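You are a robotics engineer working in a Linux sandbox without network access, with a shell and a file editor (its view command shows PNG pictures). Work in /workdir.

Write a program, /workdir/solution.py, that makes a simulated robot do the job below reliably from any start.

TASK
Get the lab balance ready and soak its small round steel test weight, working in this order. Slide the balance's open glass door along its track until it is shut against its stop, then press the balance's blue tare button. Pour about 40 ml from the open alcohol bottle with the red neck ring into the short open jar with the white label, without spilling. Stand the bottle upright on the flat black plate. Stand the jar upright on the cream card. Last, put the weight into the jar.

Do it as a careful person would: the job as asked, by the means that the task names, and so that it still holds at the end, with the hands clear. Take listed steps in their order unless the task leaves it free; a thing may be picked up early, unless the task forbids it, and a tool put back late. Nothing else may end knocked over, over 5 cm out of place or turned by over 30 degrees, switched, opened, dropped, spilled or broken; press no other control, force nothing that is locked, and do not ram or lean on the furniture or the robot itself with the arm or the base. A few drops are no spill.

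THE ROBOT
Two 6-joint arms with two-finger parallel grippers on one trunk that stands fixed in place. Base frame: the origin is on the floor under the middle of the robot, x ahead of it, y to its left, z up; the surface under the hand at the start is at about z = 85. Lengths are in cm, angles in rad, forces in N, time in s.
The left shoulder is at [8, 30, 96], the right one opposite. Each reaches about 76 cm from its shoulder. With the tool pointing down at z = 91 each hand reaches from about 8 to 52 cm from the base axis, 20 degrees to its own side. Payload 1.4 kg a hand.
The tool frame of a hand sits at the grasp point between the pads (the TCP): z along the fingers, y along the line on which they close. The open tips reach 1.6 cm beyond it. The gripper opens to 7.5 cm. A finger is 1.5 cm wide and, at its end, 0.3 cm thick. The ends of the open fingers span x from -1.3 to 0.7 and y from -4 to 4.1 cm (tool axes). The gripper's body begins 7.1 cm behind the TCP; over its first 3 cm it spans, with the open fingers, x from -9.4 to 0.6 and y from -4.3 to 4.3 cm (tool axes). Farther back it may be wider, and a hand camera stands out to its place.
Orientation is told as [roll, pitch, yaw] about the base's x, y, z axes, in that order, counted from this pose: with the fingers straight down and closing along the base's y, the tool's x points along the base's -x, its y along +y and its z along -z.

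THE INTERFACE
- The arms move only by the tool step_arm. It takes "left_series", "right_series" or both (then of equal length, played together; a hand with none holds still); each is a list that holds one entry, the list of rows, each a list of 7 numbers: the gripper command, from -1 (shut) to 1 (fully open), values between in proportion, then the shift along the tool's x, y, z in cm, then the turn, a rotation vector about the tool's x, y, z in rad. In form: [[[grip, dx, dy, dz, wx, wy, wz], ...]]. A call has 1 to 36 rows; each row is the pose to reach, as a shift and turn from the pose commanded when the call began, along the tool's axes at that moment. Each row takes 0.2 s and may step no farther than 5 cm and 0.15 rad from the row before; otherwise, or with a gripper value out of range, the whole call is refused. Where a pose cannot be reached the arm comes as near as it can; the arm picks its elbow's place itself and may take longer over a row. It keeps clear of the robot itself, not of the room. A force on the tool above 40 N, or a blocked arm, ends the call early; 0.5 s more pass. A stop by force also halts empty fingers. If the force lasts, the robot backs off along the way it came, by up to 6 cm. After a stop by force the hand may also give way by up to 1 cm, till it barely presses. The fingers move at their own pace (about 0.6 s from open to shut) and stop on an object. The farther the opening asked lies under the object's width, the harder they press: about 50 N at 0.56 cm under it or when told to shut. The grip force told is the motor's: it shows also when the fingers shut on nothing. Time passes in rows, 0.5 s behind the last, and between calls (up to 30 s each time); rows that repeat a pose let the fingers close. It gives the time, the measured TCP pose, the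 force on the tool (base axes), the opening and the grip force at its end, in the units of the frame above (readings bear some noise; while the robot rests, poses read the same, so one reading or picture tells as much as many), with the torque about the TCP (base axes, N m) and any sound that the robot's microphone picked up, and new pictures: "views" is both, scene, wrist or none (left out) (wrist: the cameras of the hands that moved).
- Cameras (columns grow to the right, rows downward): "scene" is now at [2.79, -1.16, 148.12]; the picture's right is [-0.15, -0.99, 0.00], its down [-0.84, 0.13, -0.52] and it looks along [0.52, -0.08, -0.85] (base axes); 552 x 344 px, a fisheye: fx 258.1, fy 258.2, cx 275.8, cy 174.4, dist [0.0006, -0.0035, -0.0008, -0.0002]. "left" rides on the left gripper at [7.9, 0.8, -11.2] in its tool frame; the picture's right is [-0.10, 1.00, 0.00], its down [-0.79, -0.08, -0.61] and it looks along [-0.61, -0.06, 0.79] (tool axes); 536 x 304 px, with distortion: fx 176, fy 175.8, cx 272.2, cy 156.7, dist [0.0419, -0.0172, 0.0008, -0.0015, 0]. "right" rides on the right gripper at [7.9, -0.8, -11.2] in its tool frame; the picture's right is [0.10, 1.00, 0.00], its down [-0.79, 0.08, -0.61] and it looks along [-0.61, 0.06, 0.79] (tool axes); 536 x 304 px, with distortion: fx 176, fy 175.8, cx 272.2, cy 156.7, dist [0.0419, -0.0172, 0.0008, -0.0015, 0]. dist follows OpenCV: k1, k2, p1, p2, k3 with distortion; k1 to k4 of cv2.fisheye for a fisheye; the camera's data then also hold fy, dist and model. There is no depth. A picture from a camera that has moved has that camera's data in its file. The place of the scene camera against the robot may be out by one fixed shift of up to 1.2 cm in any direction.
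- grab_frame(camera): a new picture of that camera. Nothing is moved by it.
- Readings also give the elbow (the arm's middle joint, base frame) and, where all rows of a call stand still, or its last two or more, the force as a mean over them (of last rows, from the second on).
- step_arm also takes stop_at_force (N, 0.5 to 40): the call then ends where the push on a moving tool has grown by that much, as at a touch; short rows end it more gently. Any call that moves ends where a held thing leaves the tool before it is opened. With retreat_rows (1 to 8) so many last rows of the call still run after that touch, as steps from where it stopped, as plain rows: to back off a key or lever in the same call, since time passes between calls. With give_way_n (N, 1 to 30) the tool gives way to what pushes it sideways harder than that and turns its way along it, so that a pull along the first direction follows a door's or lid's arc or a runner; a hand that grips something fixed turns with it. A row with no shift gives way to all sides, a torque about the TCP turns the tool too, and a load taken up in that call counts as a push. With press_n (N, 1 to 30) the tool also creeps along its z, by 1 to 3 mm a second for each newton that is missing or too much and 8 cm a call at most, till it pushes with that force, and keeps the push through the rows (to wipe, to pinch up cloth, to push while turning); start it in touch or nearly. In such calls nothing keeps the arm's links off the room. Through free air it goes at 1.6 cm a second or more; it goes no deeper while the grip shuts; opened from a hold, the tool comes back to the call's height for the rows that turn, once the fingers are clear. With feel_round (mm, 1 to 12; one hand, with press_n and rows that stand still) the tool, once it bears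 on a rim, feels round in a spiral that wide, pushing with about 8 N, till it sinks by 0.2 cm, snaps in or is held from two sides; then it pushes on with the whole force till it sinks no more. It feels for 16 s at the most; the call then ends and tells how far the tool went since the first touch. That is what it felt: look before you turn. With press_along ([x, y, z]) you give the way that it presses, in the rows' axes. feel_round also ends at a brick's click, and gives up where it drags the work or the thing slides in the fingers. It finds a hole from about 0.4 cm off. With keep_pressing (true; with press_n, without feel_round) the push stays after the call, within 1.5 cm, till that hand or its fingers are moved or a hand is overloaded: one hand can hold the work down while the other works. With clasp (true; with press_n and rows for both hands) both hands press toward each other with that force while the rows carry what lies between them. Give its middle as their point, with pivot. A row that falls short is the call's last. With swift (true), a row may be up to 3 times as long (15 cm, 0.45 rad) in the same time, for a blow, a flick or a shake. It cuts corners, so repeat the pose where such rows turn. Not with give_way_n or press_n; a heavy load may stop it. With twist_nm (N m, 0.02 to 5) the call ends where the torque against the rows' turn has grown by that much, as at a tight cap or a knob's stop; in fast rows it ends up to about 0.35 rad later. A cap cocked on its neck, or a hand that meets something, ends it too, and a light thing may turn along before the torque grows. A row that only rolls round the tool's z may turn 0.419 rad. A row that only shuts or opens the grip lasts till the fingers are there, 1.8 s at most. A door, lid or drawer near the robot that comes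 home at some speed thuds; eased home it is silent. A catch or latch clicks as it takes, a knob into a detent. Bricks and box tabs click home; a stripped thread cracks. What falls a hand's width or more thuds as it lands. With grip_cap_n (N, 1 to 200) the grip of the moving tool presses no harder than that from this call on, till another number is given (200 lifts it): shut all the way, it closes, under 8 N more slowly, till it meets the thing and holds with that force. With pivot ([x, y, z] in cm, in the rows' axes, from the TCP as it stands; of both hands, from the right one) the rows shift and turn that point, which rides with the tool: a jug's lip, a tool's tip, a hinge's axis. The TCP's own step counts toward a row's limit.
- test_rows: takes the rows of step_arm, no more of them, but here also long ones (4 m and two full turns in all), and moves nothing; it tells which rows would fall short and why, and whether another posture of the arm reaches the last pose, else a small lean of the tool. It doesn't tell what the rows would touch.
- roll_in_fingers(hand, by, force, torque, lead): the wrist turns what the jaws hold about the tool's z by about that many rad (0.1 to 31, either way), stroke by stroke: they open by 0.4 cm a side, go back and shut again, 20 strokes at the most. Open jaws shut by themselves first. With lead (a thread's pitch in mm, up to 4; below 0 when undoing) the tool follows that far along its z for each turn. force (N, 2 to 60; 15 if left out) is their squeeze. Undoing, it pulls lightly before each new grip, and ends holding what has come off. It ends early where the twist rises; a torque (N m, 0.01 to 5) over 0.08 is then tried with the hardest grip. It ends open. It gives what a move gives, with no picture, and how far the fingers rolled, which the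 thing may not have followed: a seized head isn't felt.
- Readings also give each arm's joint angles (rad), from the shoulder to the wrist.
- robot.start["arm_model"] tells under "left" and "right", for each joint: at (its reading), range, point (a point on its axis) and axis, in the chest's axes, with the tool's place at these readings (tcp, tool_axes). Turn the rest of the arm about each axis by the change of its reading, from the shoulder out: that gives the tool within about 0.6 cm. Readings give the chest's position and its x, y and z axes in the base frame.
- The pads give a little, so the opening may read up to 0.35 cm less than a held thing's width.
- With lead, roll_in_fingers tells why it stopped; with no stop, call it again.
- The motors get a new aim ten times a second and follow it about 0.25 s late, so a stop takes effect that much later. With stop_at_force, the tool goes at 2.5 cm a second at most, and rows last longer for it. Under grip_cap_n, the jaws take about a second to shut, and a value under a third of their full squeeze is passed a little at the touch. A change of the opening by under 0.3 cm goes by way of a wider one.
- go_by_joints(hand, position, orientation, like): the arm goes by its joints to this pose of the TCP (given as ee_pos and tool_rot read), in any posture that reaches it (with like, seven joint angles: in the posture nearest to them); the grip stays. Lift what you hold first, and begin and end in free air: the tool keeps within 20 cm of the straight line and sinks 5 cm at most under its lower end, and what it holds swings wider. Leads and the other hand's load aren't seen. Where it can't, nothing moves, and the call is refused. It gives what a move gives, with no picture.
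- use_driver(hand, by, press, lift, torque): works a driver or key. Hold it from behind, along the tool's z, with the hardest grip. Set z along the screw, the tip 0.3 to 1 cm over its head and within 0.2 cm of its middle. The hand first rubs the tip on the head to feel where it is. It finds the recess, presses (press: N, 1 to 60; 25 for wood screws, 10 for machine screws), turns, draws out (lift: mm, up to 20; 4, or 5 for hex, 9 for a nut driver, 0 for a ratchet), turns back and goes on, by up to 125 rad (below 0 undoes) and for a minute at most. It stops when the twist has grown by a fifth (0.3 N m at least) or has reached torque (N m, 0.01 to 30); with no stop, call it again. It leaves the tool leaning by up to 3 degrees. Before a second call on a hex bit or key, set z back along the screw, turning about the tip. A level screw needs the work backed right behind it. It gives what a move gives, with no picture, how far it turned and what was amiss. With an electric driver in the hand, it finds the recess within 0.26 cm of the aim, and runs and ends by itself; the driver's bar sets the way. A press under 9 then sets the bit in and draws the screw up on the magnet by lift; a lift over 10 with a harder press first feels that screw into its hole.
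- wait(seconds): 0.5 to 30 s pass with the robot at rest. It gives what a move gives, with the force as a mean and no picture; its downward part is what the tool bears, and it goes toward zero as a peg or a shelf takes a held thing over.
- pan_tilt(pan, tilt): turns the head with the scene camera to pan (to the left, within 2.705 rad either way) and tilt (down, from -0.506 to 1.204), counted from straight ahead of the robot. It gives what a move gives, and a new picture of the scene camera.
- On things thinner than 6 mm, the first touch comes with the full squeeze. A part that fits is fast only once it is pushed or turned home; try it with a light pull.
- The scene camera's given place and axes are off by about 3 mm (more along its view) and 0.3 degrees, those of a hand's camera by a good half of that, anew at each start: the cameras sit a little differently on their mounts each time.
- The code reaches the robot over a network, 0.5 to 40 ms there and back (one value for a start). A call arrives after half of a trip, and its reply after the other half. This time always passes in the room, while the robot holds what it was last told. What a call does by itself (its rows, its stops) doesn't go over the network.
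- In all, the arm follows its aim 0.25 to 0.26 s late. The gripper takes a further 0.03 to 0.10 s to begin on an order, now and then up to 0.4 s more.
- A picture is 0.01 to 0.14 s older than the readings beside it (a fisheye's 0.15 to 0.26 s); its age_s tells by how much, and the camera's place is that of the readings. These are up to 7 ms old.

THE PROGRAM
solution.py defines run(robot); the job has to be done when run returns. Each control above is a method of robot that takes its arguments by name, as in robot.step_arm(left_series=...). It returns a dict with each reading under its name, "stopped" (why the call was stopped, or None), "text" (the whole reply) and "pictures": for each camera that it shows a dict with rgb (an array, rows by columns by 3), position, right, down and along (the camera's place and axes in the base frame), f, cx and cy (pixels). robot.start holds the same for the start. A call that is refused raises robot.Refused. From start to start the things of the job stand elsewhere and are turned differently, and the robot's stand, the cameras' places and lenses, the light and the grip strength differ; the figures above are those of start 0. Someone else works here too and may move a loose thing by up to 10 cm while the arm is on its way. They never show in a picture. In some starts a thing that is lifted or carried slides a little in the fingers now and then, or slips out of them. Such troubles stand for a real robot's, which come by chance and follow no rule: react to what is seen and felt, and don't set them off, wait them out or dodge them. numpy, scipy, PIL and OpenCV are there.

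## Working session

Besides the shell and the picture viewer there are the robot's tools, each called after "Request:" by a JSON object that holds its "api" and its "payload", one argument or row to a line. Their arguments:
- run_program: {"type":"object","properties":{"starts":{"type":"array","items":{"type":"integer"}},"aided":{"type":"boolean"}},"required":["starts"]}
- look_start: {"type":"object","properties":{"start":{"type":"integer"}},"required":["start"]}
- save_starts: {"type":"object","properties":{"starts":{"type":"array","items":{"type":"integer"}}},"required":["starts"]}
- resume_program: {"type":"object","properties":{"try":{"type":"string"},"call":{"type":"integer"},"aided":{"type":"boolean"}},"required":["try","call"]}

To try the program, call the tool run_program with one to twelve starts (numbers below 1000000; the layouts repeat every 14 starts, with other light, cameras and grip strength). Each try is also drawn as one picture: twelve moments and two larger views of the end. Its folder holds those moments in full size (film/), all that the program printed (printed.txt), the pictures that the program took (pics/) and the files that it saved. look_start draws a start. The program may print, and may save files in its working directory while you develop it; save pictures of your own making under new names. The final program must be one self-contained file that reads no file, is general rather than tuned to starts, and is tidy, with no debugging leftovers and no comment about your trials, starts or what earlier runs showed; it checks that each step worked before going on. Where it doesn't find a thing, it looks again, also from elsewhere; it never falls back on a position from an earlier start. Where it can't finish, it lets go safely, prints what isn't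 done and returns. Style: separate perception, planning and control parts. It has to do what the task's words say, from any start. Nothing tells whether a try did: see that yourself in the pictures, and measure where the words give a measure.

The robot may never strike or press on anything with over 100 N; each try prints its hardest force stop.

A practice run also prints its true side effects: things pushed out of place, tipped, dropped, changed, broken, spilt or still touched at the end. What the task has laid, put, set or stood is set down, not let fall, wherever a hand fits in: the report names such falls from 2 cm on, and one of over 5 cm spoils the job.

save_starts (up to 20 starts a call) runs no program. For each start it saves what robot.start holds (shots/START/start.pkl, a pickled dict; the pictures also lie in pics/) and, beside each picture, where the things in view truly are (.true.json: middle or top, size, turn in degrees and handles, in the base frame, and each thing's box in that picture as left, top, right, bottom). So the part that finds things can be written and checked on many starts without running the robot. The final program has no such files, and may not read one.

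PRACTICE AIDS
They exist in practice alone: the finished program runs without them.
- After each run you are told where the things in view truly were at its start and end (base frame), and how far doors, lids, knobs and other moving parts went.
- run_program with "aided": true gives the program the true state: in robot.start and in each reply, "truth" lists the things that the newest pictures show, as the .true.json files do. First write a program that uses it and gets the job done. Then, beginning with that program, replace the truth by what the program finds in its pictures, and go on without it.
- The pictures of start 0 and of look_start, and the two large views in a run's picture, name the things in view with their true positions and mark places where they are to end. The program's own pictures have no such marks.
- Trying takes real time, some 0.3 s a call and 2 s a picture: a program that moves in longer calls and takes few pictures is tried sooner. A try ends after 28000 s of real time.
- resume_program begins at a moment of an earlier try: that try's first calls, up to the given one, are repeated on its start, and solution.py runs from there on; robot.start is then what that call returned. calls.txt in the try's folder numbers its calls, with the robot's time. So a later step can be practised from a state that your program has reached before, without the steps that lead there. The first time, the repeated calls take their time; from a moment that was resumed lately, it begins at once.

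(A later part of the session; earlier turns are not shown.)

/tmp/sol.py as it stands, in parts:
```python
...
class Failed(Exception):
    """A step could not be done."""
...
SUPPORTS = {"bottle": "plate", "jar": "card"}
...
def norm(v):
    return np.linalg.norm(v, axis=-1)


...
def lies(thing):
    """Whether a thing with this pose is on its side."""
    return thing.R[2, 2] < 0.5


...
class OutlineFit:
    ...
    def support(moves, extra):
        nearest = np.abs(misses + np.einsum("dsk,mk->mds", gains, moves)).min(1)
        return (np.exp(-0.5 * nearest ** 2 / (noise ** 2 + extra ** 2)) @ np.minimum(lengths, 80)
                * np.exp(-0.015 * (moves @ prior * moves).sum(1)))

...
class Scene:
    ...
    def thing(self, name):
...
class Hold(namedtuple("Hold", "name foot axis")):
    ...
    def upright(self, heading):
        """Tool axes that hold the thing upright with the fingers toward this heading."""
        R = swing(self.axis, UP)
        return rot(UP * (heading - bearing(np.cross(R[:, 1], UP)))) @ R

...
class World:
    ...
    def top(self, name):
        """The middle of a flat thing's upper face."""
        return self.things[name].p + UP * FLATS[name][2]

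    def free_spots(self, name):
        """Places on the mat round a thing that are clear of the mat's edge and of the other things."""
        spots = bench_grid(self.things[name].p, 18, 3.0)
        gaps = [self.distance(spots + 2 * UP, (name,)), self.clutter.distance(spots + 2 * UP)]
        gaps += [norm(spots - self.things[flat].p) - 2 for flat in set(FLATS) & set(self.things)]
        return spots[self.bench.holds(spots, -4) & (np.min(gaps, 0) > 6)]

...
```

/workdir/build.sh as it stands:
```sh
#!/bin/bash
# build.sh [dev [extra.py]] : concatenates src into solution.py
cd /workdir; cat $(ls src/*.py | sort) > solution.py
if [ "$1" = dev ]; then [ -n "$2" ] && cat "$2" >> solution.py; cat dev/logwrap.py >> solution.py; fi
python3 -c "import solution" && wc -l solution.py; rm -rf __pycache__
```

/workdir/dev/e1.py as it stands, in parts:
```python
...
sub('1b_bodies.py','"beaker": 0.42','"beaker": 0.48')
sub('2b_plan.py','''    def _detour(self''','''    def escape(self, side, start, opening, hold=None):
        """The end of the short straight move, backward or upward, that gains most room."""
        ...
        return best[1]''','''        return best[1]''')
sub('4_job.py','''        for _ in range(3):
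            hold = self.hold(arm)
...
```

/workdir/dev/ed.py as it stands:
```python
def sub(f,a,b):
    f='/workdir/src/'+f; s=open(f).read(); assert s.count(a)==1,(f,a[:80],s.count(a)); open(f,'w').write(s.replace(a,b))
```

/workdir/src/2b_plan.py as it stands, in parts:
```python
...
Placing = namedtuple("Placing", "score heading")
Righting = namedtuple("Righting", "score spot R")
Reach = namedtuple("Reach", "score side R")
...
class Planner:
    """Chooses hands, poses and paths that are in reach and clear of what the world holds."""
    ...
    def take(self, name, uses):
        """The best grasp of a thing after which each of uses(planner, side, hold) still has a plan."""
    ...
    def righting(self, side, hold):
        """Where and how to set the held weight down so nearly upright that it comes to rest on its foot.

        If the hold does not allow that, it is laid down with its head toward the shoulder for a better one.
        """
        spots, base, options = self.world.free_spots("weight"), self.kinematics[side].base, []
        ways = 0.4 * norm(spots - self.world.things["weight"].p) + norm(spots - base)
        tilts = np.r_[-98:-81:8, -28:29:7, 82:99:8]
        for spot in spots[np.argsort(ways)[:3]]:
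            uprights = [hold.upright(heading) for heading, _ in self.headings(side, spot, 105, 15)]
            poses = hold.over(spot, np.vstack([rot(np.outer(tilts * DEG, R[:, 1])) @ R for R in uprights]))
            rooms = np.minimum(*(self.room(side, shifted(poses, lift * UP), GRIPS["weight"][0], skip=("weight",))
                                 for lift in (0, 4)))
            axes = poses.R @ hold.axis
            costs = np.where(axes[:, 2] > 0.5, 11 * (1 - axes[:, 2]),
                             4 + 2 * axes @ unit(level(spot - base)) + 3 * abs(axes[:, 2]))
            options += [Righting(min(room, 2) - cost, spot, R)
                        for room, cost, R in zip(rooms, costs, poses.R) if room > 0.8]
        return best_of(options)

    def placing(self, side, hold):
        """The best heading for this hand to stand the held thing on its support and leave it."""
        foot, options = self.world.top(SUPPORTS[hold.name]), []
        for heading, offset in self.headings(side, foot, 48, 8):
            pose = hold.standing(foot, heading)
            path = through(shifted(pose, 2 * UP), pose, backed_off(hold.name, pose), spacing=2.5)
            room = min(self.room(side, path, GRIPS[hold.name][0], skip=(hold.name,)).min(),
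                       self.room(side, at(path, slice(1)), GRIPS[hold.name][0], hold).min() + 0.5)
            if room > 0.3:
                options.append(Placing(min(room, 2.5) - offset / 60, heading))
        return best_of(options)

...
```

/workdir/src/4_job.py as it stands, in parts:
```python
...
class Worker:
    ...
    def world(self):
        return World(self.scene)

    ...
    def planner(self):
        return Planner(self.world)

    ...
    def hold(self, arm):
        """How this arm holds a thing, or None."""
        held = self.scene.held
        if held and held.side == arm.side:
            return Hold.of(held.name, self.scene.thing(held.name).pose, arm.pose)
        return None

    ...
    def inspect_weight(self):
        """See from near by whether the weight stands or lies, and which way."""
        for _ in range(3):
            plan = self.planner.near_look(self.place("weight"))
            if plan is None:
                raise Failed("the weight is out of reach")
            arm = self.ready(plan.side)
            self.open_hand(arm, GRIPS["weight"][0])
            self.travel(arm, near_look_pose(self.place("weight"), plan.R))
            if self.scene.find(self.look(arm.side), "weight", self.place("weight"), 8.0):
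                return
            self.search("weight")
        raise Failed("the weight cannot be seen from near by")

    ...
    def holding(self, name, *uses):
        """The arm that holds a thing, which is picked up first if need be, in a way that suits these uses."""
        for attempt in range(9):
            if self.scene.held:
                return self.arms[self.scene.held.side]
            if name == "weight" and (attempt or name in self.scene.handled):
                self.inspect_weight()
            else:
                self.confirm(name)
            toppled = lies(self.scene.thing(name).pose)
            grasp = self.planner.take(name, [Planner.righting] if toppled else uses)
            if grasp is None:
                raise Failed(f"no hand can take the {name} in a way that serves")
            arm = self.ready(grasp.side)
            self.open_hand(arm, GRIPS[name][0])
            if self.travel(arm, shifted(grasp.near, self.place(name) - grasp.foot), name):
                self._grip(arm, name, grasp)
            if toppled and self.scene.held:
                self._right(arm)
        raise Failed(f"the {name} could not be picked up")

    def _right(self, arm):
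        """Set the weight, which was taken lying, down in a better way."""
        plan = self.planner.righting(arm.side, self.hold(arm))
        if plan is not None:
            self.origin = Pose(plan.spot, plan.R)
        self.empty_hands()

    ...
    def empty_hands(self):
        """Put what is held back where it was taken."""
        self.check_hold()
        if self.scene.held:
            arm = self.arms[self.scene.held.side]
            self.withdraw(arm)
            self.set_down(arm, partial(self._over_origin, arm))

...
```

```bash
cd /workdir; cp -r src /tmp/src_025; cp -r src dev/src_025; cd dev; python3 - <<'E'
from ed import sub
P='2b_plan.py'; J='4_job.py'
sub(P,'Righting = namedtuple("Righting", "score spot R")','Resting = namedtuple("Resting", "score spot R")')
sub(P,'options += [Righting(min(room, 2) - cost, spot, R)','options += [Resting(min(room, 2) - cost, spot, R)')
sub(P,'''    def placing(self, side, hold):
        """The best heading for this hand to stand the held thing on its support and leave it."""
        foot, options = self.world.top(SUPPORTS[hold.name]), []
''','''    def fetching(self, side, hold):
        """Where and how to stand the held thing so that it is within easier reach of both hands."""
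        spots = self.world.free_spots(hold.name)
        farther = np.max([norm(spots - kinematics.base) for kinematics in self.kinematics.values()], 0)
        for spot in spots[np.argsort(farther)[:12]]:
            plan = self._standing(side, hold, spot)
            if plan is not None:
                return Resting(plan.score, spot, hold.upright(plan.heading))
        return None

    def placing(self, side, hold):
        """How this hand can stand the held thing on its support."""
        return self._standing(side, hold, self.world.top(SUPPORTS[hold.name]))

    def _standing(self, side, hold, foot):
        """The best heading for this hand to stand the held thing on a point and leave it."""
        options = []
''')
sub(J,'''            toppled = lies(self.scene.thing(name).pose)
            grasp = self.planner.take(name, [Planner.righting] if toppled else uses)
            if grasp is None:
                raise Failed(f"no hand can take the {name} in a way that serves")
''','''            toppled = lies(self.scene.thing(name).pose)
            grasp = None if toppled else self.planner.take(name, uses)
            remedy = None if grasp else Planner.righting if toppled else Planner.fetching
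            grasp = grasp or self.planner.take(name, [remedy])
            if grasp is None:
                raise Failed(f"no hand can take the {name} in a way that serves")
''')
sub(J,'''            if toppled and self.scene.held:
                self._right(arm)
''','''            if remedy and self.scene.held:
                self._resettle(arm, remedy)
''')
sub(J,'''    def _right(self, arm):
        """Set the weight, which was taken lying, down in a better way."""
        plan = self.planner.righting(arm.side, self.hold(arm))
''','''    def _resettle(self, arm, remedy):
        """Set the held thing down as remedy(planner, side, hold) plans, so that it can be taken in a better way."""
        plan = remedy(self.planner, arm.side, self.hold(arm))
''')
sub(J,'''            if plan is None:
                raise Failed(f"the {name} cannot be brought onto the {support}")

''','''            if plan is None:
                self.empty_hands()
                continue

''')
E
cat > x_fetch.py <<'E'


_take = Planner.take
_N = {}
def _t(self, name, uses):
    """forces a fetch before each thing's first proper take"""
    if list(uses) == [Planner.fetching]:
        g = _take(self, name, uses); print('fetch', name, g and g.side); _N[name] = 1; return g
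    if name not in _N and list(uses) != [Planner.righting]: return None
    return _take(self, name, uses)
Planner.take = _t
E
cd ..; ./build.sh dev dev/x_fetch.py; grep -n "Righting\|_right(" src/*
```

```text
2448 solution.py
```

Request:
{"api": "run_program", "payload": {
  "starts": [1,12,4],
  "aided": true
}}

```text
start 1: the program ran to its end; ended at 493 s after 265 calls; force stops 0; side effects: none; picture: runs/027_start1/film.png
truly, at the start (base frame, cm): lab balance side door middle [75.1, -4.1, 104.2], slid to 10.8 (shut 0.0, open 10.8); alcohol bottle middle [66.4, -15.8, 91.4], turned 99.0 degrees; nozzle tip jar middle [58.0, 14.0, 89.4], turned -90.0 degrees; black shim plate middle [51.9, -16.8, 85.1], turned -112.0 degrees; lot card middle [48.7, 9.3, 85.0], turned -80.0 degrees; test weight middle [50.7, 29.8, 86.8], turned -45.0 degrees; lab beaker middle [61.0, -30.0, 89.7], turned -90.0 degrees; nozzle tip middle [55.0, -48.0, 86.5], turned -90.0 degrees; nozzle tip middle [55.0, -51.0, 86.5], turned -90.0 degrees; sponge middle [66.0, -46.0, 86.6]; curing box cord middle [75.8, 39.4, 85.8]; pre-inked stamp middle [55.0, 65.0, 88.7], turned -90.0 degrees; curing box plug middle [80.8, 35.0, 90.2], turned -90.0 degrees; lid middle [80.0, -30.0, 85.8], turned -90.0 degrees; balance pan middle [78.6, 10.2, 94.3], turned -150.0 degrees
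truly, at the end (base frame, cm): lab balance side door middle [69.7, 5.2, 104.2], slid to 0.0 (shut 0.0, open 10.8); lab balance tare button middle [67.4, 17.6, 91.1], slid to -0.0 (shut 0.0, open 0.2); alcohol bottle middle [52.1, -17.0, 91.7], turned 109.0 degrees; nozzle tip jar middle [48.7, 9.3, 89.4], turned -92.0 degrees; black shim plate middle [51.9, -16.8, 85.1], turned -112.0 degrees; lot card middle [48.7, 9.3, 85.0], turned -80.0 degrees; test weight middle [48.5, 9.4, 87.2], turned -71.0 degrees; nozzle tip middle [55.0, -51.0, 86.5], turned -90.0 degrees; nozzle tip middle [55.0, -48.0, 86.5], turned -90.0 degrees; nozzle tip middle [55.0, -45.0, 86.5], turned -90.0 degrees; nozzle tip middle [55.0, -42.0, 86.5], turned -90.0 degrees; pre-inked stamp middle [55.0, 65.0, 88.7], turned -90.0 degrees
truly, parts that move: lab balance side door slides from 0 (shut) to 108 (open) mm: 108 at the start, -0 to 108 on the way, 0 at the end; white print button slides from 0 (shut) to 4 (open) mm: -0 at the start, -0 to -0 on the way, -0 at the end; printer power switch turns from 0 (shut) to 90 (open) degrees: 90 at the start, 90 to 90 on the way, 90 at the end; lab balance tare button slides from 0 (shut) to 2 (open) mm: -0 at the start, -0 to 2 on the way, -0 at the end; purple start button slides from 0 (shut) to 4 (open) mm: -0 at the start, -0 to -0 on the way, -0 at the end; curing box drawer slides from 0 (shut) to 160 (open) mm: 0 at the start, 0 to 0 on the way, 0 at the end
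fetch bottle right
130   POUR (True, array([58.09, 13.79, 85.  ])) 2.15 -2.29 42.71 2.3 tilt 81.77
fetch jar right
fetch weight left
234   INSPECT False [53.52 17.53 -0.32] [([53.3, 17.8, 86.8], -67.0, 0)]
calls 265 pics 96 cpu 132

start 12: the program ran to its end; ended at 570 s after 311 calls; force stops 0; side effects: none; picture: runs/027_start12/film.png
truly, at the start (base frame, cm): lab balance side door middle [80.1, -9.1, 104.2], slid to 10.8 (shut 0.0, open 10.8); lab balance tare button middle [72.4, 12.6, 91.1], slid to -0.0 (shut 0.0, open 0.2); alcohol bottle middle [71.2, -21.9, 91.4], turned 10.0 degrees; nozzle tip jar middle [55.4, 14.3, 89.4], turned -89.0 degrees; black shim plate middle [57.9, -22.6, 85.1], turned 172.0 degrees; lot card middle [58.4, -2.8, 85.0], turned -107.0 degrees; test weight middle [61.5, 26.0, 86.8], turned 177.0 degrees; lab beaker middle [66.0, -35.0, 89.7], turned -90.0 degrees; nozzle tip middle [60.0, -50.0, 86.5], turned -90.0 degrees; nozzle tip middle [60.0, -53.0, 86.5], turned -90.0 degrees; nozzle tip middle [60.0, -56.0, 86.5], turned -90.0 degrees; pre-inked stamp middle [60.0, 60.0, 88.7], turned -90.0 degrees; sponge middle [71.0, -51.0, 86.6]; curing box cord middle [80.8, 34.4, 85.8]
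truly, at the end (base frame, cm): lab balance side door middle [74.7, 0.2, 104.2], slid to 0.0 (shut 0.0, open 10.8); lab balance tare button middle [72.4, 12.6, 91.1], slid to -0.0 (shut 0.0, open 0.2); alcohol bottle middle [58.3, -22.7, 91.7], turned 11.0 degrees; nozzle tip jar middle [58.5, -2.8, 89.4], turned -104.0 degrees; black shim plate middle [57.9, -22.6, 85.1], turned 172.0 degrees; lot card middle [58.5, -2.8, 85.0], turned -107.0 degrees; test weight middle [58.6, -2.6, 87.2], turned 146.0 degrees; nozzle tip middle [60.0, -50.0, 86.5], turned -90.0 degrees; nozzle tip middle [60.0, -53.0, 86.5], turned -90.0 degrees; nozzle tip middle [60.0, -47.0, 86.5], turned -90.0 degrees
truly, parts that move: lab balance side door slides from 0 (shut) to 108 (open) mm: 108 at the start, -0 to 108 on the way, 0 at the end; lab balance tare button slides from 0 (shut) to 2 (open) mm: -0 at the start, -0 to 2 on the way, -0 at the end; printer power switch turns from 0 (shut) to 90 (open) degrees: 90 at the start, 90 to 90 on the way, 90 at the end; white print button slides from 0 (shut) to 4 (open) mm: -0 at the start, -0 to -0 on the way, -0 at the end; purple start button slides from 0 (shut) to 4 (open) mm: -0 at the start, -0 to -0 on the way, -0 at the end; curing box drawer slides from 0 (shut) to 160 (open) mm: 0 at the start, 0 to 0 on the way, 0 at the end; curing time dial turns from 0 (shut) to 180 (open) degrees: 0 at the start, 0 to 0 on the way, 0 at the end
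fetch bottle right
132   POUR (True, array([55.67, 14.46, 85.  ])) 1.05 26.84 -38.16 3.3 tilt 81.43
fetch jar left
fetch weight left
245   INSPECT False [55.83 11.    0.03] [([55.6, 10.9, 86.8], 161.0, 0)]
270   find weight left True [55.76 11.04 85.  ] [62.91 10.24 85.  ] 0.0 [0.72 1.  ]
270   INSPECT False [62.91 10.24  0.08] [([62.6, 10.2, 86.8], 158.0, 0)]
calls 311 pics 108 cpu 145

start 4: the program ran to its end; ended at 449 s after 251 calls; force stops 0; side effects: none; picture: runs/027_start4/film.png
truly, at the start (base frame, cm): lab balance side door middle [75.1, 5.9, 104.2], slid to 10.8 (shut 0.0, open 10.8); alcohol bottle middle [63.8, -10.8, 91.4], turned -30.0 degrees; nozzle tip jar middle [50.5, 32.3, 89.4], turned -52.0 degrees; black shim plate middle [56.5, -4.2, 85.1], turned -155.0 degrees; lot card middle [50.4, 7.2, 85.0], turned 175.0 degrees; nozzle tip middle [55.0, -32.0, 86.5], turned -90.0 degrees; nozzle tip middle [55.0, -35.0, 86.5], turned -90.0 degrees; nozzle tip middle [55.0, -38.0, 86.5], turned -90.0 degrees; nozzle tip middle [55.0, -41.0, 86.5], turned -90.0 degrees; lab beaker middle [61.0, -20.0, 89.7], turned -90.0 degrees; sponge middle [66.0, -36.0, 86.6]; lid middle [80.0, -20.0, 85.8], turned -90.0 degrees; degreaser spray bottle middle [82.0, -42.0, 96.2], turned 110.0 degrees
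truly, at the end (base frame, cm): lab balance side door middle [69.7, 15.2, 104.2], slid to 0.0 (shut 0.0, open 10.8); lab balance tare button middle [67.4, 27.6, 91.1], slid to -0.0 (shut 0.0, open 0.2); alcohol bottle middle [56.8, -4.6, 91.7], turned -28.0 degrees; nozzle tip jar middle [50.7, 7.2, 89.4], turned -87.0 degrees; black shim plate middle [56.5, -4.2, 85.1], turned -155.0 degrees; lot card middle [50.5, 7.2, 85.0], turned 175.0 degrees; test weight middle [50.5, 7.5, 87.2], turned -135.0 degrees; nozzle tip middle [55.0, -41.0, 86.5], turned -90.0 degrees; nozzle tip middle [55.0, -38.0, 86.5], turned -90.0 degrees; nozzle tip middle [55.0, -35.0, 86.5], turned -90.0 degrees
truly, parts that move: lab balance side door slides from 0 (shut) to 108 (open) mm: 108 at the start, -0 to 108 on the way, 0 at the end; lab balance tare button slides from 0 (shut) to 2 (open) mm: -0 at the start, -0 to 2 on the way, -0 at the end; white print button slides from 0 (shut) to 4 (open) mm: -0 at the start, -0 to -0 on the way, -0 at the end; printer power switch turns from 0 (shut) to 90 (open) degrees: 90 at the start, 90 to 90 on the way, 90 at the end; curing box drawer slides from 0 (shut) to 160 (open) mm: 0 at the start, 0 to 0 on the way, 0 at the end; purple start button slides from 0 (shut) to 4 (open) mm: -0 at the start, -0 to -0 on the way, -0 at the end
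 25 !! shut_door/_push_door:2136 None ['heard: thud']
fetch bottle left
123   POUR (True, array([50.94, 32.4 , 85.  ])) 2.25 3.09 48.09 2.3 tilt 81.92
fetch jar left
fetch weight left
221   INSPECT False [53.26 26.57 -0.5 ] [([53.0, 26.5, 86.8], -107.0, 0)]
calls 251 pics 97 cpu 129
```

```bash
cd /workdir; ./build.sh dev; python3 -c "print([s for s in range(98,140) if s%14!=10])"
```

```text
2437 solution.py
[98, 99, 100, 101, 102, 103, 104, 105, 106, 107, 109, 110, 111, 112, 113, 114, 115, 116, 117, 118, 119, 120, 121, 123, 124, 125, 126, 127, 128, 129, 130, 131, 132, 133, 134, 135, 137, 138, 139]
```

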